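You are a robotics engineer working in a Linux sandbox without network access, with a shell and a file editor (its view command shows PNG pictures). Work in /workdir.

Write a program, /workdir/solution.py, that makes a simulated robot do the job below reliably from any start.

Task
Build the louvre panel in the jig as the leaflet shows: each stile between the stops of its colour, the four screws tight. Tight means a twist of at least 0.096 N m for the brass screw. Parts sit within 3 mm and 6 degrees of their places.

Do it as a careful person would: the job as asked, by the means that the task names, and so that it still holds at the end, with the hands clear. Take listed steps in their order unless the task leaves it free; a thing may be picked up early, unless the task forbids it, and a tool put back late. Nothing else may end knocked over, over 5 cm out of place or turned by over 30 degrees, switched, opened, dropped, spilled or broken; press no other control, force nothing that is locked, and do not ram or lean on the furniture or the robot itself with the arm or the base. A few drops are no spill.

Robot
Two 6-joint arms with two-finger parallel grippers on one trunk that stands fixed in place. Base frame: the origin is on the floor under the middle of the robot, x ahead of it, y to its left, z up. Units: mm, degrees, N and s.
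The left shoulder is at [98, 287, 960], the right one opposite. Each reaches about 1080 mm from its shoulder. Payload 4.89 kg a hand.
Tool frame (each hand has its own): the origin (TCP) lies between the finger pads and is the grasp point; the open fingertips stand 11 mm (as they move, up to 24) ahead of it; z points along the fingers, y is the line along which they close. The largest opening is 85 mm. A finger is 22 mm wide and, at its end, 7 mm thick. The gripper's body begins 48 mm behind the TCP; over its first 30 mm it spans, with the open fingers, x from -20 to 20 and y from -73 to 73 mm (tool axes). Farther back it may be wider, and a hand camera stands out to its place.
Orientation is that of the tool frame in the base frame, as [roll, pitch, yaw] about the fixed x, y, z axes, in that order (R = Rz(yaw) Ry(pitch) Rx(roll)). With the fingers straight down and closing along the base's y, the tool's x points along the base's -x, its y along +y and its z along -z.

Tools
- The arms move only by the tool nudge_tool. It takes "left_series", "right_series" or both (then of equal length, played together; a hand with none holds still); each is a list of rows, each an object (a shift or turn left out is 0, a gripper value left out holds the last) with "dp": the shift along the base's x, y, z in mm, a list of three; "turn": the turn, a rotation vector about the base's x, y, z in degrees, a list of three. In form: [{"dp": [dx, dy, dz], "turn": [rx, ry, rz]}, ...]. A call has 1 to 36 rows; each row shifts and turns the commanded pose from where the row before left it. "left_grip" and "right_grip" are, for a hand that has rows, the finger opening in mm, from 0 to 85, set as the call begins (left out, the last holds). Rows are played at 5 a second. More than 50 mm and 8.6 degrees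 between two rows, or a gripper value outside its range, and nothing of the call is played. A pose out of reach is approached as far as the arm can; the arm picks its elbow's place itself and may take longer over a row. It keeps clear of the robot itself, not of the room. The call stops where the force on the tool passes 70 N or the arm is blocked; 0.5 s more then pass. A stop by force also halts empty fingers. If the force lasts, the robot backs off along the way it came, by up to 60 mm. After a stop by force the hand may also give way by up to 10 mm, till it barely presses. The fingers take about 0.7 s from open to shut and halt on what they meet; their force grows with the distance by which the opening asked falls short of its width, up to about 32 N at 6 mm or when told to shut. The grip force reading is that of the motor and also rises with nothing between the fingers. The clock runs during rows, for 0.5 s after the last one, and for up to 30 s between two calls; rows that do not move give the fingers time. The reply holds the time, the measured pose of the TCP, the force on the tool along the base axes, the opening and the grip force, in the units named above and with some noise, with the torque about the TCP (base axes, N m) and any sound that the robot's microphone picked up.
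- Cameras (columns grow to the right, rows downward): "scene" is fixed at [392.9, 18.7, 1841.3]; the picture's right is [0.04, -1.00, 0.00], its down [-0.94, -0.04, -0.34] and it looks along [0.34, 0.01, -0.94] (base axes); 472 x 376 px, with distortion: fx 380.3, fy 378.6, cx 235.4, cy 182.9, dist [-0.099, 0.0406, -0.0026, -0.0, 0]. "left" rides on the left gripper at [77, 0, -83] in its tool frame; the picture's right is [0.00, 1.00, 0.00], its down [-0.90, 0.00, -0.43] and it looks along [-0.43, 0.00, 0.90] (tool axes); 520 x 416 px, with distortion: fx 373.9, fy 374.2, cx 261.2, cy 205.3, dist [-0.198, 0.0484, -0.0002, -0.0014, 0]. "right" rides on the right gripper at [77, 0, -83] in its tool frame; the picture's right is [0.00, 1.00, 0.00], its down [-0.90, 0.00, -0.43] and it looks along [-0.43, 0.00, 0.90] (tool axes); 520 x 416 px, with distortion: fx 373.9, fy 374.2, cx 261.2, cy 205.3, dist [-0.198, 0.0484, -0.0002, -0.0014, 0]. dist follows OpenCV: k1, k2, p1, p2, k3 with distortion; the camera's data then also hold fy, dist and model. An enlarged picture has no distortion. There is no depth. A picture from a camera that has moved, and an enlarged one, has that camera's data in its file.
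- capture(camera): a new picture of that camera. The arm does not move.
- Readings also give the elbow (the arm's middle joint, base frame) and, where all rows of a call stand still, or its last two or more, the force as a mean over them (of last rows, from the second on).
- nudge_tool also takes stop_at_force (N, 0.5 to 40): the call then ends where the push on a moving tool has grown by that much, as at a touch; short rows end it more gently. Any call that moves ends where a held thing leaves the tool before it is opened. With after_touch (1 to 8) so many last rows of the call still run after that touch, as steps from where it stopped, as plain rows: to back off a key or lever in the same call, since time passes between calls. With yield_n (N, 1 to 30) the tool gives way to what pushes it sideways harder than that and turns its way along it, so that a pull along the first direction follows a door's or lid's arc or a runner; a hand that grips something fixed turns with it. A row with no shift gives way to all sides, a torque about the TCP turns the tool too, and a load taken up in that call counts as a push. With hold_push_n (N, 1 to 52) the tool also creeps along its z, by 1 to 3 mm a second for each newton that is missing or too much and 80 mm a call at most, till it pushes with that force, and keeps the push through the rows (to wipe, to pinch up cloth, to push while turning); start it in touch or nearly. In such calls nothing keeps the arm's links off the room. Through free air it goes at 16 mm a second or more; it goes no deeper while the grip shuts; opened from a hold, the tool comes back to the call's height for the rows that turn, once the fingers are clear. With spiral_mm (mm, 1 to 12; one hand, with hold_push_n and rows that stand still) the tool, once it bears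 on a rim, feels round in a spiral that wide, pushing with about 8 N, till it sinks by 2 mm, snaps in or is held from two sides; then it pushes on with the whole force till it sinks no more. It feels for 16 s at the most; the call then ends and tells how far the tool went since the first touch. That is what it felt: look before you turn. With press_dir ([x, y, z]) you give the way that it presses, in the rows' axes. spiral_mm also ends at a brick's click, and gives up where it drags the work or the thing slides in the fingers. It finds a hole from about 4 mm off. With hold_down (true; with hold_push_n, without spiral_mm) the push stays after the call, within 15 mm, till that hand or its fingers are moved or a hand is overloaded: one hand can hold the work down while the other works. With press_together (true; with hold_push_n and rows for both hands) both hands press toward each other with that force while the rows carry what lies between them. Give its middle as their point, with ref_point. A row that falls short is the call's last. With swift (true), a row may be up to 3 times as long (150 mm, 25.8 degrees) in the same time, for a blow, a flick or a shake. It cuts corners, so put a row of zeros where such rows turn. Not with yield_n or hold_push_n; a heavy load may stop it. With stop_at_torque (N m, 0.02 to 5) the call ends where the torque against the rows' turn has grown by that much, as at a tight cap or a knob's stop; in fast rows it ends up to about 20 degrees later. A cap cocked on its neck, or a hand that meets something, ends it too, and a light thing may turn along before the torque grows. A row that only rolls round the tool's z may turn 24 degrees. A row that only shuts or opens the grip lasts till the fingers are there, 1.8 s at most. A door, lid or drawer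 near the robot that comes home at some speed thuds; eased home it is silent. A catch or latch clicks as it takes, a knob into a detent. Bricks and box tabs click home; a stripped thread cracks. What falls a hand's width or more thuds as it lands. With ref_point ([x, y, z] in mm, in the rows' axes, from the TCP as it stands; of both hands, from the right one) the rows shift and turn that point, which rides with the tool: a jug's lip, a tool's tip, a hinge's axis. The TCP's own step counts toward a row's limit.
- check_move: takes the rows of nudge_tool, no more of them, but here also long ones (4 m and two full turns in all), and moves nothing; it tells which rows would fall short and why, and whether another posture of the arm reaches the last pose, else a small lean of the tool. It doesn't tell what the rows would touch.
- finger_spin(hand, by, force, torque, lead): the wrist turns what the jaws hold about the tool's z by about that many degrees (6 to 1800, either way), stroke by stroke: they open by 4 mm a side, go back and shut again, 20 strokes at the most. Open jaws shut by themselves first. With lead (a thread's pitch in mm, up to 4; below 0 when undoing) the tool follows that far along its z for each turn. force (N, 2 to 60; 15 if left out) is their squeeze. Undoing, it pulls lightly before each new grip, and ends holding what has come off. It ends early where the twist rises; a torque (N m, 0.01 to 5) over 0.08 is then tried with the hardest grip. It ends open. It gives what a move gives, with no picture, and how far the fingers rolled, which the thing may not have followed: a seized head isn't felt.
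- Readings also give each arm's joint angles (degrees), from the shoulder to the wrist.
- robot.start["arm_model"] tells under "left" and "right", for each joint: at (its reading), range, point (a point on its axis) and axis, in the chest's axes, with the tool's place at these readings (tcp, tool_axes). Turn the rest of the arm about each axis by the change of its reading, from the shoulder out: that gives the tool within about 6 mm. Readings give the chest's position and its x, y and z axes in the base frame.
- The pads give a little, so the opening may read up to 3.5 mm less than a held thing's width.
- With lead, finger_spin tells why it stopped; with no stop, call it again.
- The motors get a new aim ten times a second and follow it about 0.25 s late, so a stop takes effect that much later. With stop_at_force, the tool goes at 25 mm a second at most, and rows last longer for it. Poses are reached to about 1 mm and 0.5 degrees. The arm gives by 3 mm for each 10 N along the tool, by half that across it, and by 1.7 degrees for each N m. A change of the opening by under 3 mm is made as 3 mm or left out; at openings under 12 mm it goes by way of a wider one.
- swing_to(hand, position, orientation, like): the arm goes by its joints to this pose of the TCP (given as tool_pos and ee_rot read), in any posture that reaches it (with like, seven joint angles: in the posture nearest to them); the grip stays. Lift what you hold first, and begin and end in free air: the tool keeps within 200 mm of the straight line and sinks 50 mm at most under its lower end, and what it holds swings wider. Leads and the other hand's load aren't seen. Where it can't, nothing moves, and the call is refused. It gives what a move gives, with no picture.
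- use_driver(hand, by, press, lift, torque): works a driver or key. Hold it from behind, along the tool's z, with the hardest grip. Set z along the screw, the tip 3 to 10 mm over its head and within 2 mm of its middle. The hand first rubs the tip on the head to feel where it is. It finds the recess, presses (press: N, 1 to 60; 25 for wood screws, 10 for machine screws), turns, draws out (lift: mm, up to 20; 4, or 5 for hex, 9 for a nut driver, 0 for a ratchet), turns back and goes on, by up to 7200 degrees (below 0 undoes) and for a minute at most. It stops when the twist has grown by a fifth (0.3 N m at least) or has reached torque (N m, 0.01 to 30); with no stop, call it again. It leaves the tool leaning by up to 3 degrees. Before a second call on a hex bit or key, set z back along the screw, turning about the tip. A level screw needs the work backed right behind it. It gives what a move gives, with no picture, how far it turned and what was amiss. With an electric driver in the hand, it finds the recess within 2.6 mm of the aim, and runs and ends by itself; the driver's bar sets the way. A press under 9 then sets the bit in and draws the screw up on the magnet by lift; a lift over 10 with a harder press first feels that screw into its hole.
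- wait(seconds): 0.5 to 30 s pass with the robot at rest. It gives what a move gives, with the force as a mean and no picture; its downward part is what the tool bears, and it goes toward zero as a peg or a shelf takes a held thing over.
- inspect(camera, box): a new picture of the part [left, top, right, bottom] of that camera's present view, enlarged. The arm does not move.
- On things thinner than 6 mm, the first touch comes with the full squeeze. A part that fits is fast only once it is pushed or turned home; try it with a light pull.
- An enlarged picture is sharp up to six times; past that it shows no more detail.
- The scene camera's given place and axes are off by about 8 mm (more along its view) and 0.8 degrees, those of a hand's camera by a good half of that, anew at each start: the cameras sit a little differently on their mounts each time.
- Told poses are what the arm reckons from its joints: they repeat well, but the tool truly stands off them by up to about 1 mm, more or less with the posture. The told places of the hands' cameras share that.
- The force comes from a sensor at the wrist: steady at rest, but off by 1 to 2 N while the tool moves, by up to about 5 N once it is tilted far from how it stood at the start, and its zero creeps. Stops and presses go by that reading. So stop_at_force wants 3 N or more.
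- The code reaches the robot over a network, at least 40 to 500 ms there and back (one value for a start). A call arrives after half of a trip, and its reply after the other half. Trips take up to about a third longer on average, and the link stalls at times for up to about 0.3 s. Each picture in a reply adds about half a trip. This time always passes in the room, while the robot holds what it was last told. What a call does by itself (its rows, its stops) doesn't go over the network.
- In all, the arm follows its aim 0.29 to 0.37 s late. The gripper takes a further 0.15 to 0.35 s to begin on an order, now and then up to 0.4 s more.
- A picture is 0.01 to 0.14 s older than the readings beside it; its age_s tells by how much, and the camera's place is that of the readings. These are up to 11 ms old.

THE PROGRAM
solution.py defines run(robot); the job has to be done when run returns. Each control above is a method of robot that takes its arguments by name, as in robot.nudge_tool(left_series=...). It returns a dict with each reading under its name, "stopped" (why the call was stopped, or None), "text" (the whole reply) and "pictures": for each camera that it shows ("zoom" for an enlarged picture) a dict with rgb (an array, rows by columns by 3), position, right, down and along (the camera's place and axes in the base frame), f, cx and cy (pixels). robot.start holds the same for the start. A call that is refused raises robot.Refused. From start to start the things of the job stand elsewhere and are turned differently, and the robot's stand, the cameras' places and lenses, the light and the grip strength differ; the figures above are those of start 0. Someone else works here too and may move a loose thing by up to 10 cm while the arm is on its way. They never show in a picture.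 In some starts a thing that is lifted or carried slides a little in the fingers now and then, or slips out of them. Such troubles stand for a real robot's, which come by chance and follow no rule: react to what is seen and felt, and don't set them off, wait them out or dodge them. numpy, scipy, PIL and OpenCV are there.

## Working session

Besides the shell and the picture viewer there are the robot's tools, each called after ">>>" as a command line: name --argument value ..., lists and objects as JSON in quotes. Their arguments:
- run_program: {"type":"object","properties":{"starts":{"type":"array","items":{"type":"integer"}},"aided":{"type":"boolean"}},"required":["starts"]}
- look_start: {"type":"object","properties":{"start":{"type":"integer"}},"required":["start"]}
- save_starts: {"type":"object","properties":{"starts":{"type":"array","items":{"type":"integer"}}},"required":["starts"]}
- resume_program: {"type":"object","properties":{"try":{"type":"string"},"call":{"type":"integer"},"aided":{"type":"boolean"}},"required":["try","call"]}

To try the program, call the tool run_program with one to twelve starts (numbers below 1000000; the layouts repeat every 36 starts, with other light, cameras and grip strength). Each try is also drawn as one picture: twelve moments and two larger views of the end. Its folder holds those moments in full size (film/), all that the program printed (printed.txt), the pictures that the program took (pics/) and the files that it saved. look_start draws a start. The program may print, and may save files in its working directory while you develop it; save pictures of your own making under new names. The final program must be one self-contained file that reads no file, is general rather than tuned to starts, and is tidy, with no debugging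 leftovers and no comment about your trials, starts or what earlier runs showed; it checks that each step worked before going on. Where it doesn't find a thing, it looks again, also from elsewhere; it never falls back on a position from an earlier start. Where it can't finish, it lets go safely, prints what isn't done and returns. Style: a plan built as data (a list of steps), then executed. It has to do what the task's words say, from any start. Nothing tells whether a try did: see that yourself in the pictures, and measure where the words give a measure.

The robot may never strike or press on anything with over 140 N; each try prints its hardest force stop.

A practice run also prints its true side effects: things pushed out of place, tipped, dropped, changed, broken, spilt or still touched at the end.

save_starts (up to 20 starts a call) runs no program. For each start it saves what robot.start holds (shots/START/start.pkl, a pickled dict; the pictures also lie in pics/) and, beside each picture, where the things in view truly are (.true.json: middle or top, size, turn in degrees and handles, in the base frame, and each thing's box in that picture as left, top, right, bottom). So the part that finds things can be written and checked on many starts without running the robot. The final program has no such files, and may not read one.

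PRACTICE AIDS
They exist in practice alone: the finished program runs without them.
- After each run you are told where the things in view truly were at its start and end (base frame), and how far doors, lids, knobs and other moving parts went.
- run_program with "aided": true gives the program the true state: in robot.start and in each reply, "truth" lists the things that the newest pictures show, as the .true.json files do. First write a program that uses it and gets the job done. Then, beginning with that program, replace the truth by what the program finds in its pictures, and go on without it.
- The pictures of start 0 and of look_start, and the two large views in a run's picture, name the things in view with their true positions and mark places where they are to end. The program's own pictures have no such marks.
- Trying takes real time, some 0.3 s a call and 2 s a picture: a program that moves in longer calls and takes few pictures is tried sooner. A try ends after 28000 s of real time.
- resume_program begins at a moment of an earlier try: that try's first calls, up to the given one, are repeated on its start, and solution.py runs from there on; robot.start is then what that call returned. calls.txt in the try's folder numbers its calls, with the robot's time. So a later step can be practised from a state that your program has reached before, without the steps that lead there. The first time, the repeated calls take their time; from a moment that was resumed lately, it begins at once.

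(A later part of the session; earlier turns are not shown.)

```bash
cd /workdir && cat src/30_vision* src/35_finding*
```

```text
# ---------------------------------------------------------------- fitting shapes to pictures

def told_pose(picture):
    """The camera's pose as the robot reckons it: x right, y down, z along the view."""
    u, _, v = np.linalg.svd(np.array([picture["right"], picture["down"], picture["along"]], float).T)
    T = shift(*picture["position"])
    T[:3, :3] = u @ v
    return T


LENS = shift(76.9, 0, -82.1) @ turn(y=-25.48) @ turn(z=90)  # a hand's camera in the tool frame, as built


class View:
    """A picture from a hand's camera, which sits off its told place by mount. The fingers are blinds in it."""

    def __init__(self, picture, gap, mount, tint):
        self.rgb = np.asarray(picture["rgb"], np.float32) * np.float32(tint)
        self.told = told_pose(picture)
        self.pose, self.tool = self.told @ mount, self.told @ inverse(LENS)
        self.blinds = [(gripper_shape(gap), self.tool)]
        self.focal = np.array([picture["f"], picture.get("fy", picture["f"])], float)
        self.centre = np.array([picture["cx"], picture["cy"]], float)
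        self.dist = np.array(picture.get("dist", np.zeros(5)), float)
        self.size = np.array(self.rgb.shape[1::-1])
        self.smooth = cv2.GaussianBlur(self.rgb, (0, 0), 0.7)

    def pixels(self, local):
        """Where points in the camera's frame fall in the picture."""
        depth = np.maximum(local[..., 2], 1.0)
        x, y = local[..., 0] / depth, local[..., 1] / depth
        k1, k2, p1, p2, k3 = self.dist
        r = np.minimum(x * x + y * y, 4.0)
        bent = [x * k + 2 * p1 * x * y + p2 * (r + 2 * x * x), y * k + p1 * (r + 2 * y * y) + 2 * p2 * x * y]
        return np.stack(bent, -1) * self.focal + self.centre

    def project(self, points):
        return self.pixels(apply(inverse(self.pose), points))

    def ray(self, pixel):
        """The direction, in the base frame, in which this pixel looks."""
        guess = (np.asarray(pixel, float) - self.centre) / self.focal
        for _ in range(20):
            guess = guess + (pixel - self.pixels(np.append(guess, 1.0))) / self.focal
        return unit(self.pose[:3, :3] @ np.append(guess, 1.0))

    def inside(self, pixels, margin=2):
        return np.all((pixels >= margin) & (pixels <= self.size - 1 - margin), -1)

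    def sample(self, pixels, image=None):
        pixels = np.asarray(pixels, np.float32)
        image = self.smooth if image is None else image
        return cv2.remap(image, pixels[..., 0], pixels[..., 1], cv2.INTER_LINEAR, borderMode=cv2.BORDER_REPLICATE)

    def hidden(self, points, things, swell):
        """Which points lie behind the boxes of these (shape, pose) pairs, swollen by so many mm."""
        out = np.zeros(len(points), bool)
        for shape, T in things:
            back = inverse(T)
            out |= shape.meets(apply(back, self.pose[:3, 3]), apply(back, points), swell) < 1
        return out

    def free(self, others=()):
        """An image that is 0 where the fingers or these other things cover the picture, else 1."""
        mask = np.ones(self.rgb.shape[:2], np.float32)
        for shape, T in [*self.blinds, *others]:
            for low, high in zip(shape.low - 2, shape.high + 2):
                steps = [np.linspace(a, b, 7) for a, b in zip(low, high)]
                local = apply(inverse(self.pose) @ T, list(itertools.product(*steps)))
                local = local[local[:, 2] > 0.3 * np.hypot(local[:, 0], local[:, 1])]
                if len(local):
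                    cv2.fillConvexPoly(mask, cv2.convexHull(self.pixels(local).astype(np.int32)), 0.0)
        return mask

    def sees(self, points, others=(), own=None):
        points = np.atleast_2d(points)
        blinds = [blind for blind in self.blinds if blind[0] is not own]
        return (self.inside(self.project(points)) & ~self.hidden(points, blinds, 1.5)
                & ~self.hidden(points, others, 0.3))


class Trace:
    """The visible edge pieces of a shape in a view, and how the picture changes across each."""
    STEP = 0.5

    def __init__(self, view, shape, T, others, reach):
        self.view = view
        points, halves = shape.pieces(apply(inverse(T), view.pose[:3, 3]))
        mids, halves = apply(T, points), halves @ T[:3, :3].T
        keep = view.sees(mids - halves, others, shape) & view.sees(mids + halves, others, shape)
        along = view.project(mids + halves) - view.project(mids - halves)
        length = np.linalg.norm(along, axis=1)
        keep &= length > 1.0
        self.points = points[keep]
        self.owners = shape.owners[shape.meets(apply(inverse(T), view.pose[:3, 3]), shape.mids, -0.15) == 1][keep] if type(shape) is Shape else None  # dev
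        self.pixels, along = view.project(mids[keep]), along[keep]
        self.normals = along[:, ::-1] * [-1, 1] / length[keep, None]
        self.worth = np.sqrt(np.minimum(length[keep] / 10, 1.0))
        self.offsets = np.arange(-reach - 3, reach + 3.1, self.STEP)
        self.change = self.score = np.zeros((0, len(self.offsets)))
        if keep.any():
            self.read_profiles(along)

    def read_profiles(self, along):
        spots = (self.pixels[:, None, None] + along[:, None, None] * np.linspace(-0.45, 0.45, 7)[:, None, None]
                 + self.normals[:, None, None] * self.offsets[:, None])
        colours = self.view.sample(spots.reshape(-1, len(self.offsets), 2))
        colours = colours.reshape(len(self.pixels), 7, -1, 3).mean(1)
        self.change = np.linalg.norm(gaussian_filter1d(colours, 1.0, axis=1, order=1), axis=2) / self.STEP
        floor = 2.0 + 0.02 * colours.mean(2)
        ridge = self.change - gaussian_filter1d(self.change, 5.0, axis=1)
        self.score = np.clip(2.2 * ridge / (self.change + floor), 0, 1)

    def predict(self, T, camera=None):
        """How far, across its edge and in pixels, each piece would lie from where it was traced."""
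        local = apply(inverse(self.view.pose if camera is None else camera) @ T, self.points)
        return np.sum((self.view.pixels(local) - self.pixels) * self.normals, 1)

    def match(self, expected, width):
        """The edge nearest to each expected offset: its offset, and how much it counts."""
        c = self.change
        peaks = np.zeros_like(c)
        peaks[:, 1:-1] = (c[:, 1:-1] >= c[:, :-2]) & (c[:, 1:-1] > c[:, 2:])
        merit = peaks * self.score * np.exp(-0.5 * ((self.offsets - expected[:, None]) / width) ** 2)
        rows, k = np.arange(len(c)), np.clip(merit.argmax(1), 1, c.shape[1] - 2)
        a, b, d = c[rows, k - 1], c[rows, k], c[rows, k + 1]
        fraction = np.clip(0.5 * (a - d) / np.minimum(a - 2 * b + d, -1e-6), -0.5, 0.5)
        strength = np.where(merit[rows, k] > 0.02, np.minimum(self.score[rows, k] / 0.5, 1.0), 0.0)
        return self.offsets[k] + fraction * self.STEP, strength * self.worth


def slopes(predict, size):
    """The Jacobian of predict at zero."""
    base = predict(np.zeros(size))
    return np.stack([(predict(d) - base) / 0.05 for d in np.eye(size) * 0.05], 1)


def best_on_grid(traces, jacobians, slack):
    """The change within the slack that lays most edge pieces on edges. Tries the three loosest ways."""
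    spread = np.array([np.percentile(np.abs(column), 90) for column in np.vstack(jacobians).T]) * slack
    ways = np.argsort(-spread)[:3]
    counts = np.clip(np.ceil(spread[ways] / 1.5), 1, 14).astype(int)
    blur = max(0.8, 0.55 * (spread[ways] / counts).max())
    grid = np.zeros((np.prod(2 * counts + 1), 6), np.float32)
    grid[:, ways] = list(itertools.product(*[np.linspace(-1, 1, 2 * n + 1) for n in counts]))
    total = -0.002 * sum(len(t.points) for t in traces) * np.sum(grid ** 2, 1)
    grid *= slack
    for trace, J in zip(traces, jacobians):
        table = gaussian_filter1d(trace.score, blur / trace.STEP, axis=1) * trace.worth[:, None]
        index = (grid @ J.T.astype(np.float32) - trace.offsets[0]) / trace.STEP + 0.5
        index = np.clip(index, 0, table.shape[1] - 1).astype(np.int32)
        total += table[np.arange(len(table)), index].sum(1)
    return grid[total.argmax()].astype(float)


class Fit:
    """A shape's pose as fitted to views, starting from a guess.

    slack says how far off the guess may be along and about the shape's own axes. support is the share
    of its edges that were found, for the loose direction that has least; score is the edges found less those
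    missed; spread is the remaining doubt."""

    def __init__(self, shape, guess, views, slack, others=()):
        self.pose, self.share, self.support, self.score = guess, 0.0, 0.0, -np.inf
        slack = np.maximum(np.asarray(slack, float), 1e-3)
        self.spread = slack
        lever = np.abs([shape.low, shape.high]).max()
        play = np.linalg.norm(slack[:3]) + np.radians(slack[3:].max()) * lever
        taken = np.zeros(6)
        for stage, widths in enumerate([(2.5, 2.0, 1.5), (1.5, 1.2, 1.0), (1.0, 1.0)]):
            traces = []
            for view in views:
                scale = view.focal[0] / np.linalg.norm(self.pose[:3, 3] - view.pose[:3, 3])
                reach = np.ceil(np.clip(play * scale, 4, 60)) if stage == 0 else 4
                traces.append(Trace(view, shape, self.pose, others, reach))
            traces = [t for t in traces if len(t.points)]
            if sum(len(t.points) for t in traces) < 6:
                return
            jacobians = [slopes(lambda d, t=t: t.predict(nudged(self.pose, d)), 6) for t in traces]
            J = np.vstack(jacobians)
            d = best_on_grid(traces, jacobians, slack) if stage == 0 else np.zeros(6)
            for width in widths:
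                matches = [t.match(j @ d, width) for t, j in zip(traces, jacobians)]
                found, strength = (np.concatenate(part) for part in zip(*matches))
                for _ in range(3):
                    weights = strength / (1 + ((found - J @ d) / (0.6 * width)) ** 2) ** 2
                    normal = J.T @ (J * weights[:, None]) + np.diag(slack ** -2)
                    d = np.linalg.solve(normal, J.T @ (weights * found) - taken / slack ** 2)
            self.pose, taken = nudged(self.pose, d), taken + d
        worth = np.concatenate([t.worth for t in traces])
        hits = strength * (np.abs(found - J @ d) < 1.2)
        telling = J ** 2 * slack ** 2
        loose = worth @ telling > 4.0
        self.share, self.score = hits.sum() / worth.sum(), 2 * hits.sum() - worth.sum()
        self.support = min([self.share, *((hits @ telling)[loose] / (worth @ telling)[loose])])
        self.spread = np.sqrt(np.diag(np.linalg.inv(normal)))


def calibrate(views, jig):
    """A camera's mount and the jig's pose, from views of the jig and of the fingers in front of it."""
    slack = np.array([6, 6, 12, 0.8, 0.8, 0.8, 20, 20, 0.1, 0.03, 0.03, 3])
    corners = list(itertools.product((-100, 100), (-140, 140), (20,)))
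    seen = [inverse(v.pose) @ Fit(JIG, jig, [v], (14, 14, 4, 0.7, 0.7, 1.0)).pose for v in views]

    def misfit(x):
        gaps = [apply(nudged(v.told, x[:6]) @ T, corners) - apply(nudged(jig, x[6:]), corners)
                for v, T in zip(views, seen)]
        return np.r_[np.ravel(gaps), x / slack]

    x = least_squares(misfit, np.zeros(12), loss="soft_l1").x
    for width in (3.0, 2.0, 1.2, 1.2):
        rows = []
        for view in views:
            view.pose, T = nudged(view.told, x[:6]), nudged(jig, x[6:])
            for shape, pose, share in ((JIG, T, 1.0), (*view.blinds[0], 0.0)):
                trace = Trace(view, shape, pose, (), 7)
                J = slopes(lambda d: trace.predict(nudged(pose, d[6:] * share), nudged(view.pose, d[:6])), 12)
                rows.append((J, *trace.match(np.zeros(len(J)), width)))
        J, found, strength = (np.concatenate(part) for part in zip(*rows))
        d = np.zeros(12)
        for _ in range(4):
            weights = 4 * strength / (1 + ((found - J @ d) / (0.6 * width)) ** 2) ** 2
            d = np.linalg.solve(J.T @ (J * weights[:, None]) + np.diag(slack ** -2), J.T @ (weights * found) - x / slack ** 2)
        x = x + d
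    T = nudged(jig, x[6:])
    quality = np.mean((np.abs(found - J @ d) < 1) & (strength > 0))
    return nudged(np.eye(4), x[:6]), flat(*T[:2, 3], PLATE, yaw_of(T)), quality


# ---------------------------------------------------------------- finding things by colour

def ramp(value, low, high):
    return np.clip((value - low) / (high - low), 0, 1)


def tint_from(view, jig):
    """The gains that give the jig's plate its usual colour."""
    spots = apply(jig, list(itertools.product(range(-60, 61, 10), range(-120, 121, 10), (0,))))
    r, g, b = np.median(view.sample(view.project(spots[view.sees(spots)])[None])[0], 0)
    return np.array([1.23 * g / r, 1.0, 0.655 * g / b])


def hues(rgb):
    """How much each pixel looks like each of the colours that matter here, from 0 to 1."""
    r, g, b = (rgb[..., k] + 8.0 for k in range(3))
    warm, cool = np.log(r / g), np.log(b / g)
    lit = ramp(np.maximum(np.maximum(r, g), b), 45, 75)
    speck = cv2.morphologyEx(cool + 0.3 * warm, cv2.MORPH_BLACKHAT, np.ones((13, 13), np.uint8))
    red = ramp(warm + cool, 0.15, 0.4) * ramp(warm, 0.2, 0.35) * lit
    return {"red": red,
            "blue": ramp(cool, 0.15, 0.35) * ramp(warm, 0.1, 0.0) * lit,
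            "brown": ramp(warm, 0.25, 0.32) * (1 - red),
            "yellow": ramp(cool, -0.9, -1.2) * ramp(warm, 0.55, 0.4) * lit,
            "green": ramp(warm, -0.03, -0.12) * ramp(cool, 0.12, 0.05),
            "wood": ramp(warm, 0.03, 0.1) * ramp(cool, -0.17, -0.27),
            "brass": ramp(speck, 0.04, 0.22) * ramp(cool, -0.3, -0.5) * ramp(warm, 0.62, 0.5),
            "white": ramp(np.abs(warm - 0.03), 0.13, 0.07) * ramp(cool, -0.24, -0.17) * ramp(cool, 0.15, 0.08) * lit}


class Relief:
    """The height of the known things' tops, or of the bench, over an area."""

    def __init__(self, things, centre, reach, swell=0.0):
        self.corner, steps = np.array(centre[:2]) - reach, np.arange(0, 2 * reach + 2, 2.0)
        floor = np.stack(np.broadcast_arrays(self.corner[0] + steps[:, None], self.corner[1] + steps, BENCH), -1)
        eye, shares = np.array([*centre[:2], 1e6]), np.ones(len(steps) ** 2)
        for shape, T in things:
            back = inverse(T)
            shares = np.minimum(shares, shape.meets(apply(back, eye), apply(back, floor.reshape(-1, 3))))
        self.heights = np.float32(eye[2] + shares * (BENCH - eye[2])).reshape(len(steps), -1)
        self.heights = cv2.dilate(self.heights, cv2.getStructuringElement(cv2.MORPH_ELLIPSE, (int(swell) | 1,) * 2))

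    def __call__(self, points):
        cells = np.clip(np.round((points[..., :2] - self.corner) / 2), 0, len(self.heights) - 1).astype(int)
        return self.heights[cells[..., 0], cells[..., 1]]


def level_bench(points):
    return np.full(points.shape[:-1], BENCH)


class Plan:
    """Views redrawn from straight above, true to scale for whatever lies so high over the ground."""

    def __init__(self, views, height, centre, half, cell=2.0, others=(), ground=level_bench):
        self.ground, self.cell, self.centre = ground, cell, np.array(centre[:2], float)
        xs, ys = (c + np.arange(-(h // cell), h // cell + 1) * cell for c, h in zip(centre, half))
        spots = np.stack(np.meshgrid(xs, ys), -1)
        self.points = np.dstack([spots, ground(spots) + height])
        layers = []
        for view in views:
            pixels = view.project(self.points)
            seen = view.inside(pixels) & (view.sample(pixels, view.free(others)) > 0.9)
            layers.append((hues(view.sample(pixels)), seen))
        self.seen = sum(seen.astype(np.float32) for _, seen in layers)
        self.hue = {name: np.float32(sum(maps[name] * seen for maps, seen in layers) / np.maximum(self.seen, 1)) ** 2
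                    for name in layers[0][0]}

    def at(self, hue, points):
        cells = np.round((points[..., :2] - self.points[0, 0, :2]) / self.cell).astype(int)
        return self.hue[hue][tuple(np.clip(cells[..., 1 - k], 0, self.seen.shape[k] - 1) for k in (0, 1))]

    def scan(self, pattern, yaws, count, apart=20.0):
        """The best poses on the ground for a pattern of (hue, weight, [(xs, ys), ...]) patches, as (score, pose) pairs."""
        rows, cols = self.seen.shape
        size = int(np.hypot(rows, cols)) | 1
        pad = int(max(np.abs(patches).max() for _, _, patches in pattern) / self.cell) + 2
        size += 2 * pad
        total = sum(max(weight, 0) for _, weight, _ in pattern)
        peaks = []
        for yaw in yaws:
            R = turn(z=yaw)[:2, :2]
            warp = np.c_[R, (np.array([cols, rows]) - 1) / 2 - R @ np.full(2, (size - 1) / 2)]
            sums = {name: cv2.integral(cv2.warpAffine(self.hue[name], warp, (size, size), flags=cv2.WARP_INVERSE_MAP + 1),
                                       sdepth=cv2.CV_32F) for name in {name for name, _, _ in pattern}}
            score = np.zeros((size - 2 * pad,) * 2, np.float32)
            for name, weight, patches in pattern:
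                bounds = np.floor(np.sort(patches) / self.cell + 0.999).astype(int) + pad
                area = np.prod(bounds[..., 1] - bounds[..., 0], 1).sum()
                for xs, ys in bounds:
                    for (x, y), sign in zip(itertools.product(xs, ys), (1, -1, -1, 1)):
                        score += sums[name][y:y + len(score), x:x + len(score)] * (sign * weight / area / total)
            for _ in range(count):
                _, best, _, spot = cv2.minMaxLoc(score)
                xy = self.centre + R @ (np.array(spot) + pad - (size - 1) / 2) * self.cell
                peaks.append((best, xy, yaw))
                cv2.circle(score, spot, int(apart / self.cell), -1.0, -1)
        found = []
        for best, xy, yaw in sorted(peaks, key=lambda peak: -peak[0]):
            if len(found) < count and all(np.linalg.norm(xy - T[:2, 3]) > apart for _, T in found):
                found.append((best, flat(*xy, self.ground(xy), yaw)))
        return found


def both_ends(xs, ys):
    return [(xs, ys), ((-xs[0], -xs[1]), ys)]


def both_sides(xs, ys):
    return [(xs, ys), (xs, (-ys[0], -ys[1]))]


JIG_PATTERN = [("red", 1, both_sides((-119, -79), (137, 153))), ("blue", 1, both_sides((79, 119), (137, 153))),
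               ("red", -0.4, both_sides((-75, -60), (137, 153))), ("blue", -0.4, both_sides((123, 138), (137, 153)))]
LEAFLET_FOOT = [("white", 1, [((3, 14), (-190, 190))]), ("white", -1, [((-14, -3), (-190, 190))])]


def fit_jig(view, guess):
    """For a camera that is not calibrated: the share of edges found, the jig's pose, and the camera's offset along its view."""
    fits = []
    for along in (-12, -4, 4, 12):
        view.pose = view.told @ shift(z=along)
        fit = Fit(JIG, guess, [view], (12, 12, 3, 0.6, 0.6, 3))
        fits.append((fit.share, flat(*fit.pose[:2, 3], PLATE, yaw_of(fit.pose)), along + fit.pose[2, 3] - PLATE))
    return max(fits, key=lambda fit: fit[0])


def find_jig(view, centre):
    peaks = Plan([view], PLATE + 42 - BENCH, centre, (330, 400)).scan(JIG_PATTERN, range(0, 360, 4), 3)
    return max((fit_jig(view, above(T, PLATE - BENCH)) for _, T in peaks), key=lambda fit: fit[0])


def outline(hue, length, width, rim=8):
    """The pattern of a bar in one colour, with a rim in others."""
    x, y = length / 2, width / 2
    return [(hue, 1, [((-x, x), (-y, y))]), (hue, -0.3, both_ends((x + 3, x + 3 + rim), (-y, y))),
            (hue, -0.5, both_sides((-x, x), (y + 3, y + 3 + rim)))]


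def stile_pattern(colour):
    return [(colour, 1, both_ends((105, 133), (-14, 3))), ("brown", 0.3, [((-100, 100), (-14, 14))]),
            ("brown", 0.2, both_ends((105, 135), (6, 14)))]


def lies_clear(shape, T, things):
    """Whether the middle line of a shape at this pose stays outside these things."""
    spine = (shape.low[0] + shape.high[0]) / 2 + np.outer(np.linspace(-0.4, 0.4, 9), [shape.size[0], 0, 0])
    return gaps_to(apply(T, spine)[None], np.zeros(9), things)[0] > 1.0


class Kind:
    """A sort of thing: its shape, how it rests on the bench, and its pattern from above at height top."""

    def __init__(self, shape, rest, pattern, top, slack, period=180, flips=(0,), cell=2.0):
        self.shape, self.rest, self.pattern, self.top = shape, rest, pattern, top
        self.slack, self.period, self.flips, self.cell = slack, period, flips, cell

    def fit(self, guess, views, others):
        """The best fit near a guess, of those for each way round."""
        fits = [Fit(self.shape, moved(guess, dr=(0, 0, flip)), views, self.slack, others) for flip in self.flips]
        return max(fits, key=lambda fit: fit.share)

    def guesses(self, views, centre, half, count, others=(), ground=level_bench):
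        plan = Plan(views, self.top, centre, half, self.cell, others, ground)
        peaks = plan.scan(self.pattern, range(0, self.period, 3 if self.cell > 1 else 15), count, 16.0)
        return [(score, T @ self.rest) for score, T in peaks]

    def search(self, views, centre, half, others, count, hints):
        """Up to so many things of this sort in an area or at the hinted poses, clear of the other things."""
        guesses = [T for score, T in self.guesses(views, centre, half, 2 * count + 3) if score > 0.25]
        fits = [self.fit(T, views, others) for T in [*hints, *guesses]]
        found = []
        for fit in sorted(fits, key=lambda fit: -fit.share - fit.support):
            clear = lies_clear(self.shape, fit.pose, [*others, *((self.shape, T) for T in found)])
            if clear and fit.share > 0.6 and fit.support > 0.45 and len(found) < count:
                found.append(fit.pose)
        return found


FALLEN_SLACK = np.array([10, 8, 8, 12, 4, 4])
CROSS = [("yellow", 1, [((-17, 17), (-17, 17))]), ("yellow", -0.6, [((-5, 5), (-1, 1)), ((-1, 1), (-5, 5))])]
KINDS = {
    "red stile": Kind(STILE["red"], shift(z=18), stile_pattern("red"), 36, (6, 6, 2, 0.3, 0.3, 3), 360),
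    "blue stile": Kind(STILE["blue"], shift(z=18), stile_pattern("blue"), 36, (6, 6, 2, 0.3, 0.3, 3), 360),
    "rail": Kind(RAIL, shift(z=18), outline("brown", 165, 30), 36, (10, 12, 2, 0.3, 0.3, 5)),
    "bead": Kind(BEAD, shift(z=14), outline("brown", 270, 30), 18, (10, 6, 5, 0.5, 2, 3)),
    "slat": Kind(SLAT, shift(z=27), outline("white", 169, 7), 46, (8, 6, 1, 2, 0.3, 3)),
    "comb": Kind(COMB, shift(), outline("wood", 196, 126), 22, (10, 8, 0, 0, 0, 4)),
    "screw block": Kind(SCREW_BLOCK, shift(), outline("wood", 190, 32), 15, (8, 8, 0, 0, 0, 4)),
    "driver": Kind(DRIVER, shift(z=226.5), CROSS, 226.5, (4, 4, 1, 0.5, 0.5, 10), 90, (0, 90), 1.0),
    "screw": Kind(SCREW, shift(z=3.4) @ turn(y=83), outline("brass", 22, 5, 3), 3, (0, 3, 4, 14, 0, 0), 180, (0, 180), 1.0),
}


def kind_of(name):
    return KINDS[name.rstrip(" 0123456789")]


def resting_poses(size, things, centre, reach=126):
    """Poses all round a point in which a bar of this size would rest on the things, and points along its middle line."""
    length, width, height = size
    steps, marks = np.arange(-reach, reach + 1, 7.0), np.linspace(-0.47, 0.47, 16) * length
    x, y, yaw = (a.ravel() for a in np.meshgrid(centre[0] + steps, centre[1] + steps, np.radians(np.arange(0, 180, 5))))
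    poses = np.tile(np.eye(4), (len(x), 1, 1))
    poses[:, :2, 3], poses[:, :2, 0] = np.c_[x, y], np.c_[np.cos(yaw), np.sin(yaw)]
    ground = Relief(things, centre, reach + length / 2, max(width / 2 - 6, 0))(spread_out(poses, np.outer(marks, (1, 0, 0))))
    grades = (ground[:, None, 8:] - ground[:, :8, None]) / (marks[8:] - marks[:8, None])
    middles = (ground[:, :8, None] - grades * marks[:8, None]).reshape(len(x), -1)
    best = np.arange(len(x)), middles.argmax(1)
    poses[:, :3, :3] = Rotation.from_euler("yz", np.c_[-np.arctan(grades.reshape(len(x), -1)[best]), yaw]).as_matrix()
    poses[:, 2, 3] = middles[best] + height / 2
    return poses, spread_out(poses, np.outer(marks, (1, 0, 0)))


def find_fallen(shape, hue, views, centre, things, alike):
    """The pose of a bar of this hue that lies anyhow near a point, or None. Things that are alike in hue are known already."""
    fits = []
    for R in (np.eye(4), turn(x=90)):
        size = np.abs(shape.size @ R[:3, :3])
        poses, lines = resting_poses(size, things, centre)
        scores = np.zeros(len(poses))
        for view in views:
            signs = view.free() * (hues(view.rgb)[hue] * (1.1 + 0.9 * view.free(alike)) - 1)
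            pixels = view.project(lines).reshape(-1, 37 * 16, 2)
            signs = view.sample(pixels, cv2.GaussianBlur(signs, (0, 0), 1 + size[1] / 5)) * view.inside(pixels)
            scores += signs.reshape(len(poses), -1).sum(1)
        for _ in range(5):
            k = scores.argmax()
            first = max((Fit(shape, poses[k] @ R @ turn(x=roll), views, FALLEN_SLACK, things) for roll in (0, -22, 22)),
                        key=lambda fit: fit.score)
            fits += [Fit(shape, first.pose @ half, views, FALLEN_SLACK / 2, things) for half in HALF_TURNS]
            note("  fallen", scores[k] / 16 / len(views), poses[k] @ R, first.share, *[fit.score for fit in fits[-4:]])  # dev
            scores[np.linalg.norm(lines - lines[k], axis=2).max(1) < 22] = -np.inf
    fits = [fit for fit in fits if fit.share > 0.55 and lies_clear(shape, fit.pose, things)]
    return max(fits, key=lambda fit: fit.score).pose if fits else None


def bead_way_round(T, view):
    """A bead's pose, turned end for end if its holes show on the other side."""
    def brightness(y):
        points = apply(T, [(-HOLE_X, y, 4), (HOLE_X, y, 4)])
        return view.sample(view.project(points)[None])[0].sum(1)[view.sees(points)].sum()
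    return T if brightness(HOLE_Y) <= brightness(-HOLE_Y) else T @ turn(z=180)
```

```bash
cd /workdir && cat src/40_arms* src/45_hand*
```

```text
# ---------------------------------------------------------------- reach and clearance

SIDE = {"left": 1, "right": -1}
UPPER_ARM, FOREARM, SIDESTEP, WRIST, HAND = 425.0, 392.0, 134.1, 100.0, 242.1
JOINT_LOW = np.array([-160, -85, 9, -60, 25, -168])  # the joints' ranges, less a margin
JOINT_HIGH = np.array([160, 105, 150, 200, 155, 168])


def shoulder(side):
    return np.array([60.0, 420.0 * SIDE[side], 960.0])


def heading(side, point):
    """The direction in which an arm reaches out to a point."""
    return np.degrees(np.arctan2(*(point[:2] - shoulder(side)[:2])[::-1]))


def joints_for(side, poses):
    """The six joint angles for each tool pose, with the elbow up. Out of reach, the elbow is at zero."""
    m, poses = SIDE[side], np.reshape(poses, (-1, 4, 4))
    z = poses[:, :3, 2]
    wrist = poses[:, :3, 3] - HAND * z - shoulder(side)
    radius = np.maximum(np.hypot(wrist[:, 0], wrist[:, 1]), SIDESTEP)
    bearing = np.arctan2(wrist[:, 1], wrist[:, 0]) + m * np.arcsin(SIDESTEP / radius)
    out, across = arm_plane(bearing)
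    axis = np.cross(z, across)
    axis /= np.maximum(np.linalg.norm(axis, axis=1, keepdims=True), 1e-9)
    ahead, up = np.sum((wrist - WRIST * axis) * out, 1), (wrist - WRIST * axis)[:, 2]
    elbow = np.arccos(np.clip((ahead ** 2 + up ** 2 - UPPER_ARM ** 2 - FOREARM ** 2) / (2 * UPPER_ARM * FOREARM), -1, 1))
    lift = np.arctan2(ahead, up) - np.arctan2(FOREARM * np.sin(elbow), UPPER_ARM + FOREARM * np.cos(elbow))
    dip = np.arctan2(-axis[:, 2], np.sum(axis * out, 1))
    swing = np.pi / 2 + m * np.arcsin(np.clip(np.sum(z * across, 1), -1, 1))
    roll = -m * np.arctan2(np.sum(poses[:, :3, 1] * axis, 1), -np.sum(poses[:, :3, 0] * axis, 1))
    return np.degrees(np.stack([-m * bearing, lift, elbow, lift + elbow - dip, swing, roll], 1))


def arm_plane(bearing):
    c, s = np.cos(bearing), np.sin(bearing)
    return np.stack([c, s, 0 * c], 1), np.stack([-s, c, 0 * c], 1)


def arm_at(side, joints):
    """For each set of joint angles, the tool's pose and the middles of balls that cover the arm."""
    m, up = SIDE[side], np.array([0.0, 0.0, 1.0])
    q = np.radians(np.reshape(joints, (-1, 6))).T[:, :, None]
    out, across = arm_plane(-m * q[0, :, 0])
    bend, dip = q[1] + q[2], q[1] + q[2] - q[3]
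    elbow = shoulder(side) + UPPER_ARM * (np.sin(q[1]) * out + np.cos(q[1]) * up) - m * 7 * across
    knuckle = elbow + FOREARM * (np.sin(bend) * out + np.cos(bend) * up)
    axis = np.cos(dip) * out - np.sin(dip) * up
    corner = knuckle - m * (SIDESTEP - 7) * across
    wrist = corner + WRIST * axis
    z = np.sin(q[4]) * np.cross(across, axis) - m * np.cos(q[4]) * across
    x = -np.cos(q[5]) * axis - m * np.sin(q[5]) * np.cross(axis, z)
    poses = np.tile(np.eye(4), (len(z), 1, 1))
    poses[:, :3] = np.stack([x, np.cross(z, x), z, wrist + HAND * z], 2)
    links = [(elbow, knuckle, 11), (knuckle + m * 16 * across, corner, 5), (corner - 20 * axis, wrist, 4)]
    return poses, np.stack([a + (b - a) * k for a, b, n in links for k in np.linspace(0, 1, n)], 1)


ARM_RADII = np.r_[np.linspace(62, 50, 11), np.full(9, 50.0)]


def hand_balls(gap):
    """Balls (x, y, z, radius) that cover the hand at this opening, in the tool frame."""
    tip, half = fingertip(gap), gap / 2
    balls = [(0, 0, z, 44) for z in range(-135, -271, -27)]
    balls += [(28 * np.cos(a), 28 * np.sin(a), -108, 15) for a in np.arange(8) * np.pi / 4]
    balls += [(-45, 0, -95, 19), (-45, 0, -114, 19), (83, 0, -101, 27), (55, 0, -120, 14)]
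    for s in (-1, 1):
        balls += [(x, s * (half + 3.75), tip - 3.75 - 7 * k, 3.75) for x in (-7.25, 0, 7.25) for k in range(5)]
        balls += [(x, s * (half + y), tip - back, 4) for x in (-3, 3) for y, back in ((6, 14), (9, 22), (10, 30))]
        balls += [(x, s * (half + 9), tip - 45, 9) for x in (-11, 0, 11)]
        knee, hip = np.array([half + 27, tip - 50]), np.array([53 + 0.14 * gap, -62 - 0.3 * gap])
        balls += [(x, s * y, z, 11) for x in (-5, 5) for y, z in np.linspace(knee, hip, 4)]
        balls += [(0, s * 14, -68, 21), (0, s * 30, -80, 21)]
    return np.array(balls, float)


def gaps_to(points, radii, things):
    """For each row of balls, the least gap to the boxes of these (shape, pose) pairs."""
    least = np.full(len(points), 99.0)
    low, high = points.min(1) - radii.max(), points.max(1) + radii.max()
    for shape, T in things:
        corners = apply(T, list(itertools.product(*zip(shape.low.min(0), shape.high.max(0)))))
        rows = np.all((low < corners.max(0) + 40) & (high > corners.min(0) - 40), 1)
        if rows.any():
            local = apply(inverse(T), points[rows]).astype(np.float32)
            for a, b in zip(shape.low, shape.high):
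                beyond = np.abs(local - ((a + b) / 2).astype(np.float32)) - ((b - a) / 2).astype(np.float32)
                gap = np.linalg.norm(np.maximum(beyond, 0), axis=2) + np.minimum(beyond.max(2), 0) - radii
                least[rows] = np.minimum(least[rows], gap.min(1))
    return least


# ---------------------------------------------------------------- a hand and its camera

NO_WAY = 100.0  # the price of a pose that the hand cannot take


class Trouble(Exception):
    """Something did not go as planned; the step looks again and tries anew."""


class Hand:
    def __init__(self, robot, side, world):
        self.robot, self.side, self.world = robot, side, world
        self.other = None
        self.mount = np.eye(4)  # how far the camera is off its told place
        self.tint = np.ones(3)  # the gains that take out its colour cast
        self.jig = None  # the jig's pose as this hand sees it
        self.held = None  # the name of what the hand holds
        self.load = None  # its shape, and its pose in the tool frame
        self.random = np.random.default_rng(0)
        self.read(robot.start)
        self.aim = self.pose  # the commanded pose

    def read(self, reply):
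        self.pose = shift(*reply[f"{self.side}_tool_pos"])
        self.pose[:3, :3] = Rotation.from_euler("xyz", reply[f"{self.side}_ee_rot"], degrees=True).as_matrix()
        self.gap = float(reply[f"{self.side}_finger_gap"])
        self.force = np.array(reply.get(f"{self.side}_mean force", reply[f"{self.side}_ft_force"]), float)
        self.torque = np.array(reply[f"{self.side}_torque"], float)
        self.reply = reply

    # ---- moving

    def play(self, poses, grip=None, **options):
        """Runs through these poses, one a row. Tells whether a force stopped it."""
        for first in range(0, len(poses), 36):
            rows = []
            for T in poses[first:first + 36]:
                dp, dr = difference(self.aim, T)
                rows.append({"dp": dp.tolist(), "turn": dr.tolist()})
                self.aim = T
            if grip is not None:
                options[f"{self.side}_grip"] = float(grip)
            self.read(self.robot.nudge_tool(**{f"{self.side}_series": rows}, **options))
            stopped = self.reply["stopped"]
            if stopped or "hold_push_n" in options:
                self.aim = self.pose
            if "left the tool" in str(stopped):
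                self.rest(1.0)
            self.mind_load()
            if stopped:
                return True
        return False

    def line(self, goal, step=30.0, **options):
        return self.play(between(self.aim, goal, step, 6.0), **options)

    def feel(self, goal, force, step=4.0, **options):
        """Goes slowly toward the goal. Tells whether it met something."""
        return self.line(goal, step, stop_at_force=force, **options)

    def rest(self, seconds=0.5):
        self.read(self.robot.wait(seconds=seconds))
        self.mind_load()

    def mind_load(self):
        """Raises Trouble if the fingers have shut on nothing where they held something."""
        if self.held and self.gap < 2.5:
            name, self.world.lost[self.held] = self.held, self.pose @ self.load[1]
            self.held = self.load = None
            raise Trouble(f"the {name} has slipped out of the {self.side} hand")

    def grip(self, opening):
        self.play([self.aim] * 3, opening)

    def release(self, opening):
        self.grip(opening)
        self.held = self.load = None

    def settle(self, goal):
        """The arm takes aims in steps of 1 mm and 0.5 degrees. Goes to the step nearest to the goal."""
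        for _ in range(3):
            dp, dr = difference(self.pose, goal)
            dp, dr = np.round(dp) * (np.abs(dp) > 0.62), np.round(2 * dr) / 2 * (np.abs(dr) > 0.32)
            if not dp.any() and not dr.any():
                break
            if self.line(moved(self.aim, dp, dr), 5):
                raise Trouble(f"the {self.side} hand met something")

    def slide(self, dp, force, step=4.0):
        """Goes slowly by whole millimetres. Tells whether it met something."""
        return self.feel(moved(self.aim, np.round(dp)), force, step)

    # ---- planning

    def balls(self, joints, gap, load):
        poses, arm = arm_at(self.side, joints)
        hand = hand_balls(gap)
        if load is not None:
            hand = np.vstack([hand, np.c_[apply(load[1], load[0].skin), np.zeros(len(load[0].skin))]])
        return (spread_out(poses, hand[:, :3]), hand[:, 3]), (arm, ARM_RADII)

    def room_at(self, joints, gap=None, load=None, skip=()):
        """The least gap to anything at each set of joint angles; far below zero if out of reach."""
        room = np.full(len(joints), -99.0)
        rows = np.all((joints > JOINT_LOW) & (joints < JOINT_HIGH), 1)
        if not rows.any():
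            return room
        things = self.world.things(skip)
        if self.other.load and not {"other hand", "other load"} & set(skip):
            things.append((self.other.load[0], self.other.pose @ self.other.load[1]))
        groups = self.balls(joints[rows], self.gap if gap is None else gap, load)
        room[rows] = np.min([gaps_to(points, radii, things) for points, radii in groups], 0)
        if "other hand" not in skip:
            theirs = self.other.balls(joints_for(self.other.side, self.other.pose), self.other.gap, None)
            for (points, radii), (spots, sizes) in itertools.product(groups, theirs):
                big, large = radii > 10, sizes > 10
                apart = np.linalg.norm(points[:, big, None] - spots[:, None, large], axis=3)
                room[rows] = np.minimum(room[rows], (apart - radii[big, None] - sizes[large]).min((1, 2)) - 5)
        return room

    def room(self, poses, gap=None, load=None, skip=()):
        return self.room_at(joints_for(self.side, poses), gap, load, skip)

    def price(self, poses, gap, skip=(), rise=60.0):
        """What speaks against each pose: little room at it or above it, or an arm at full stretch."""
        skip = (*skip, "other hand")
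        room = np.minimum(self.room(poses, gap, skip=skip), self.room(shift(z=rise) @ poses, gap, skip=skip))
        stretch = np.maximum(25 - joints_for(self.side, poses)[:, 2], 0) / 4
        return stretch + 4 * np.clip(2 - room, 0, 3) + 0.3 * np.clip(8 - room, 0, 6) + NO_WAY * (room < -0.5)

    def route(self, goal, gap):
        """Joint angles along a free way to the goal, over one or two waypoints if need be."""
        start, end = joints_for(self.side, [self.aim, goal])
        start, gap = np.clip(start, JOINT_LOW + 0.1, JOINT_HIGH - 0.1), max(gap, self.gap)
        ends = self.room_at(np.array([start, end]), gap, self.load)

        def leg(a, b):
            way = np.linspace(a, b, int(np.abs((b - a) * [1, 1, 1, 0.5, 0.5, 0.3]).max()) + 2)
            need = np.full(len(way), 14.0)
            for spot, room in zip((start, end), ends):
                need = np.minimum(need, room - 1 + 1.5 * np.abs(way - spot).max(1))
            return way if np.all(self.room_at(way, gap, self.load) >= need) else None

        way = leg(start, end)
        if way is not None:
            return way
        ahead, behind = [], []
        for attempt in range(250):
            wild = min(1.0, attempt / 60)
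            share = self.random.choice([0.0, 0.5, 1.0, self.random.random()])
            base = arm_at(self.side, start + share * (end - start))[0][0]
            lift = [-self.random.uniform(0, 30 + 220 * wild), self.random.normal(0, 90 * wild),
                    self.random.uniform(20, 70 + 130 * wild)]
            via = joints_for(self.side, moved(base, lift, self.random.normal(0, 12 * wild, 3)))[0]
            if self.room_at(via[None], gap, self.load)[0] < 16:
                continue
            first, last = leg(start, via), leg(via, end)
            if first is not None and last is not None:
                return np.vstack([first, last])
            pairs = [(first, b) for b in behind[-4:] if first is not None]
            pairs += [(a, last) for a in ahead[-4:] if last is not None]
            for a, b in pairs:
                middle = leg(a[-1], b[0])
                if middle is not None:
                    return np.vstack([a, middle, b])
            ahead += [first] if first is not None else []
            behind += [last] if last is not None else []
        raise Trouble(f"no free way for the {self.side} hand")

    def travel(self, goal, grip=None):
        """Goes to the goal by a free way, easing in and out."""
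        if distance(self.aim, self.pose)[0] > 2.5:
            self.aim = self.pose
        if max(distance(self.aim, goal)) < 0.1 and abs((self.gap if grip is None else grip) - self.gap) < 3:
            return
        joints = self.route(goal, self.gap if grip is None else grip)
        poses = arm_at(self.side, joints)[0]
        step, angle = (32.0, 6.0) if self.load else (42.0, 7.5)
        moves = np.array([distance(a, b) for a, b in zip(poses, poses[1:])]) / [step, angle]
        run = np.r_[0, np.cumsum(moves.max(1) + 1e-6)]
        speeds = np.r_[0.35, 0.7, np.ones(max(0, int(np.ceil(run[-1] - 2.1)))), 0.7, 0.35]
        marks = np.cumsum(speeds) * run[-1] / speeds.sum()
        rows = arm_at(self.side, np.stack([np.interp(marks, run, q) for q in joints.T], 1))[0]
        rows = between(self.aim, rows[0], 45, 8) + list(rows[1:-1]) + [goal]
        if self.play(rows, grip) or distance(self.pose, goal)[0] > 5:
            raise Trouble(f"the {self.side} hand was held up on its way")

    # ---- looking

    def view(self, picture):
        view = View(picture, self.gap, self.mount, self.tint)
        if self.load:
            view.blinds.append((self.load[0], view.tool @ self.load[1]))
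        return view

    def look(self):
        self.rest()
        return self.view(self.robot.capture(camera=self.side)["pictures"][self.side])

    def zoom(self, view, point, times):
        """An enlarged picture round a point, from where this view was taken."""
        half = view.size / 2 / times
        middle = np.clip(view.project(point), half, view.size - half)
        box = [int(v) for v in (*(middle - half), *(middle + half))]
        return self.view(self.robot.inspect(camera=self.side, box=box)["pictures"]["zoom"])

    def lookouts(self, target, far, yaw=0.0, tilt=20.0, turns=(0,)):
        """Free tool poses that put the target in the picture's clear part, those nearest the wish first."""
        options, clear = [], unit([0.42 if self.load else 0.0, -0.08, 1])
        for dy, dt, scale in itertools.product(turns, (0, 8, 16, 26, 36), (1.0, 0.85, 1.2)):
            camera = turn(z=yaw + dy) @ turn(y=25.48 - tilt - dt) @ FINGERS_DOWN @ LENS
            camera[:3, 3] = target - camera[:3, :3] @ clear * far * scale
            options.append((abs((dy + 90) % 180 - 90) / 3 + abs(yaw + dy) / 30 + dt + 60 * abs(scale - 1), camera @ inverse(LENS)))
        poses = np.array([T for _, T in sorted(options, key=lambda option: option[0])])
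        return poses[self.room(poses, 85.0, self.load) > 14]

    def look_at(self, target, far, yaw=0.0, tilt=20.0, turns=(0, -20, 20, -40, 40), grip=85.0):
        poses = self.lookouts(np.asarray(target, float), far, yaw, tilt, turns)
        if not len(poses):
            raise Trouble(f"the {self.side} hand finds no place to look from")
        self.travel(poses[0], None if self.load else grip)
        return self.look()


class World:
    """Where the things are, as far as is known."""

    def __init__(self):
        self.shapes, self.poses = {}, {}
        self.lost = {}  # where things were last seen that have fallen or are not found
        self.snags = []  # where the fingers have failed to grip
        self.put("bench", Shape([], [[(560, 1500), (-900, 900), (BENCH - 50, BENCH)]]), np.eye(4))

    def put(self, name, shape, T):
        self.shapes[name], self.poses[name] = shape, T

    def drop(self, name):
        self.poses.pop(name, None)

    def refit(self, name, views, slack):
        """Brings a thing's pose up to date. Tells whether it is still about where it was."""
        shape = self.shapes[name]
        fit = Fit(shape, self.poses[name], views, slack, self.things(skip=(name,)))
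        note("refit", name, fit.share, fit.support, fit.pose, np.r_[difference(self.poses[name], fit.pose)])  # dev
        if fit.share < 0.55 or (fit.share < 0.8 and fit.support < 0.35):
            return False
        self.poses[name] = fit.pose
        for floor in (BENCH, PLATE):
            z = floor - shape.low[:, 2].min()
            if abs(fit.pose[2, 3] - z) < 2.5 and tilt_of(fit.pose) < 1.0 and shape.size[2] > 12:
                self.poses[name] = flat(*fit.pose[:2, 3], z, yaw_of(fit.pose))
        return True

    def things(self, skip=()):
        return [(self.shapes[name], T) for name, T in self.poses.items() if name not in skip]

    def on_bench(self):
        """The things whose true shapes are known."""
        return self.things(skip=("bench", "leaflet", "wall", "tools"))
```

```bash
cd /workdir && cat src/50_shop* 
```

```text
# ---------------------------------------------------------------- getting to know the bench

WOODWORK = ["red stile", "blue stile", "rail 1", "rail 2", "bead 1", "bead 2"]
SLATS = [f"slat {k}" for k in range(1, 7)]
RIGHT_SIDE = [(20, -20), (20, -290), (20, -540)]  # the spots that show the jig and the bench to its right
GLANCES = [(0, 0), (70, 90), (-70, -90), (-70, 110), (90, -70)]  # where a search looks instead, try by try


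class Shop:
    """The two hands and what they know of the bench."""

    def __init__(self, robot):
        self.robot, self.world = robot, World()
        self.left, self.right = Hand(robot, "left", self.world), Hand(robot, "right", self.world)
        self.left.other, self.right.other = self.right, self.left
        self.seated = set()  # the names of the parts that are in their places
        self.misses = {}  # how far a part was off its place the last time
        self.jig_cleared = False  # whether the jig's plate may serve to lay a part on for a while
        self.block_in_use = True  # whether screws are left in the screw block
        self.driver_home = None  # where the driver stood
        self.tries = 0  # how often the present step has failed

    def spot(self, x, y, z=0.0):
        """A point given in the jig's frame."""
        return apply(self.right.jig, (x, y, z))

    def park(self, hand):
        hand.travel(shift(520, 400 * SIDE[hand.side], 1080) @ FINGERS_DOWN, None if hand.load else 85.0)

    def set_up(self):
        """Finds the jig and calibrates both hand cameras on it."""
        world = self.world
        world.put("unknown", block((700, 1500), (-900, 900), (BENCH, BENCH + 260)), np.eye(4))
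        self.park(self.left)
        for centre in ((800, 0), (800, -200), (800, 150), (700, 0)):
            share, jig, _ = find_jig(self.right.look_at((*centre, PLATE), 420), centre)
            if share > 0.6:
                break
        else:
            raise Trouble("the jig is not to be seen")
        self.right.jig = jig
        world.put("unknown", block((-250, 600), (-900, 900), (0, 55)), jig)
        world.put("jig", JIG, jig)
        world.put("wall", block((-900, 700), (670, 900), (-800, 1000)), jig)
        world.put("leaflet", block((150, 500), (-330, 330), (0, 260)), jig)
        world.put("tools", block((-150, 200), (430, 620), (0, 220)), jig)
        for hand in (self.right, self.left):
            self.calibrate(hand)
            self.park(hand)
        world.put("jig", JIG, self.right.jig)
        world.drop("unknown")
        views = [self.left.look_at(self.spot(120, 250), 400), self.right.look_at(self.spot(120, -130), 400)]
        (score, foot), = Plan(views, 0, self.spot(250, 0), (200, 450)).scan(LEAFLET_FOOT, range(-40, 41, 2), 1)
        note("leaflet", score, foot)  # dev
        if score > 0.6:
            world.put("leaflet", block((-3, 150), (-235, 235), (0, 335)), foot @ turn(y=35))

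    def calibrate(self, hand):
        jig, pictures = self.right.jig, []
        for x, y, yaw, far, gap in ((0, 0, 0, 350, 85), (-20, 110, -60, 260, 35), (-20, -110, -60, 260, 55),
                                    (-20, -110, 60, 260, 20), (-20, 110, 60, 260, 45)):
            pictures.append(hand.look_at(apply(jig, (x, y, 10)), far, yaw, grip=gap))
        _, jig, along = fit_jig(pictures[0], jig)
        for view in pictures:
            view.pose = view.told @ shift(z=along)
        hand.mount, hand.jig, quality = calibrate(pictures, jig)
        note("calibrated", hand.side, hand.mount, hand.jig, quality)  # dev
        if quality < 0.75:
            raise Trouble(f"the {hand.side} camera does not agree with the jig")
        hand.tint = hand.tint * tint_from(pictures[0], hand.jig)

    def overview(self, hand, spots, far=420):
        """Views of these spots of the bench; each new try looks from a little elsewhere."""
        self.park(hand.other)
        dx, dy = GLANCES[self.tries % len(GLANCES)]
        views = [hand.look_at(self.spot(x + dx, min(y + dy, 480)), far) for x, y in spots]
        [keep("survey", view) for view in views]  # dev
        return views

    def search(self, names, views, centre, half):
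        """Finds anew those of the named things that are neither in their places nor in a hand."""
        world = self.world
        loose = [name for name in names if name not in {*self.seated, self.left.held, self.right.held}]
        last = {name: world.poses.pop(name, world.lost.get(name)) for name in loose if name in {*world.poses, *world.lost}}
        for kind, group in itertools.groupby(loose, kind_of):
            group, others = list(group), world.on_bench()
            found = kind.search(views, self.spot(*centre), half, others, len(group), [last[n] for n in group if n in last])
            moves = [[min(distance(last[name], T)[0], 150) if name in last else 150 + rank for T in found]
                     for rank, name in enumerate(group)]
            for row, column in zip(*linear_sum_assignment(moves)):
                world.put(group[row], kind.shape, found[column])
                note("found", group[row], found[column])  # dev
        world.lost.update({name: T for name, T in last.items() if name not in world.poses})

    def survey_woodwork(self):
        views = self.overview(self.right, RIGHT_SIDE)
        self.search(WOODWORK, views, (40, -260), (300, 500))
        return views

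    def survey_supplies(self):
        """Finds what stands to the left of the jig: the drivers in their block, the slats, the screw block."""
        world = self.world
        views = self.overview(self.left, [(0, 290), (90, 460)])
        if self.left.held != "driver":
            views.append(self.left.look_at(self.spot(60, 500, 200), 300, tilt=25))
            self.search(["driver"], views, (50, 480), (240, 200))
        if "driver" in world.poses:
            top = world.poses["driver"]
            guesses = [flat(*top[:2, 3], BENCH, yaw_of(top) + yaw) @ shift(-HOLDER) for yaw in (0, 180)]
            fit = max((Fit(TOOL_BLOCK, T, views, (5, 5, 0, 0, 0, 12), [(DRIVER, top)]) for T in guesses), key=lambda fit: fit.share)
            note("tool block", fit.share, fit.pose)  # dev
            if fit.share > 0.55:
                world.drop("tools")
                world.put("tool block", TOOL_BLOCK, fit.pose)
                world.put("hand driver", block((-19, 19), (-19, 19), (70, 198)), fit.pose @ shift(-HOLDER))
        self.search([*SLATS, "comb", "screw block"], views, (50, 330), (330, 300))
        return views

    def hunt(self, hand, name, overview):
        """Finds a part that may have fallen and lie anyhow: where it was last, else where its colour shows."""
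        world, shape = self.world, kind_of(name).shape
        hue, family = ("white", SLATS) if name in SLATS else ("brown", WOODWORK)
        last = [T for T in (world.poses.pop(name, None), world.lost.get(name)) if T is not None]
        alike = [(world.shapes[other], world.poses[other]) for other in family if other in world.poses]
        plan = Plan(overview, 20, self.spot(20, 200 * SIDE[hand.side]), (240, 460), 4.0, alike)
        patches = plan.scan(outline(hue, 130, 12, 16), range(0, 180, 10), 2, 100.0)
        searched = []
        for T in [*last, *(T for score, T in patches if score > 0.2)]:
            centre = np.r_[T[:2, 3], BENCH + 30]
            if all(np.linalg.norm(centre - spot) > 70 for spot in searched):
                searched.append(centre)
                views = [hand.look_at(centre, 340, heading(hand.side, centre) + yaw, 24) for yaw in (-50, 0, 50)]
                pose = find_fallen(shape, hue, views, centre, world.on_bench(), alike)
                [keep("hunt " + name, view, T=pose, centre=centre, world=dict(world.poses)) for view in views]  # dev
                note("HUNT", name, centre, pose)  # dev
                if pose is not None:
                    world.lost[name] = pose
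                    return world.put(name, shape, pose)
        raise Trouble(f"the {name} is not to be seen")

    def locate(self, hand, name, survey):
        """The pose of a loose part, from a close look at it."""
        world, kind = self.world, kind_of(name)
        if self.tries or name not in world.poses:
            overview = survey()
            if name not in world.poses or name in world.lost or self.tries > 2:
                self.hunt(hand, name, overview)
        T = world.poses[name]
        yaw = (yaw_of(T) + 90 * (1 + (name in WOODWORK))) % 180 - 90
        view = hand.look_at(T[:3, 3], 260, yaw, 15, (0, 180, -180, -30, 30, -60, 60, -90, 90))
        keep("pre " + name, view, T=T)  # dev
        if not world.refit(name, [view], kind.slack):
            raise Trouble(f"the {name} is not where it was")
        T = world.poses[name]
        if kind.shape in (BEAD, SLAT) and T[2, 2] < 0:
            T = T @ turn(x=180)
        world.poses[name] = bead_way_round(T, view) if kind.shape is BEAD else T
        return world.poses[name]

    def free_spots(self, length, width):
        """Poses on the bench or on the jig's plate where a bar of this size has room, the handiest first."""
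        jig, plan = self.right.jig, Plan(self.overview(self.right, RIGHT_SIDE), 0, self.spot(20, -300), (320, 480), 3.0)
        patch = np.array(list(itertools.product(np.linspace(-0.5, 0.5, 24) * (length + 16), np.linspace(-0.5, 0.5, 6) * (width + 26), [0])))
        spots = np.array([jig @ flat(x, y, BENCH - PLATE, yaw)
                          for x in range(-140, 201, 17) for y in range(-600, -190, 17) for yaw in range(0, 180, 15)])
        spots = spots[plan.at("green", spread_out(spots, patch)).mean(1) > 0.93]
        if self.jig_cleared:
            spots = np.array([*spots, *(jig @ flat(x, y, 0, 90) for x in (-20, 0, 20, 40) for y in (0, -20))])
        room = gaps_to(spread_out(shift(z=9) @ spots, patch), np.zeros(len(patch)), self.world.on_bench())
        order = np.argsort(np.abs(spots[:, 0, 3] - jig[0, 3] + 20) / 40 - np.minimum(room, 9))
        return spots[order][room[order] > 1]
```

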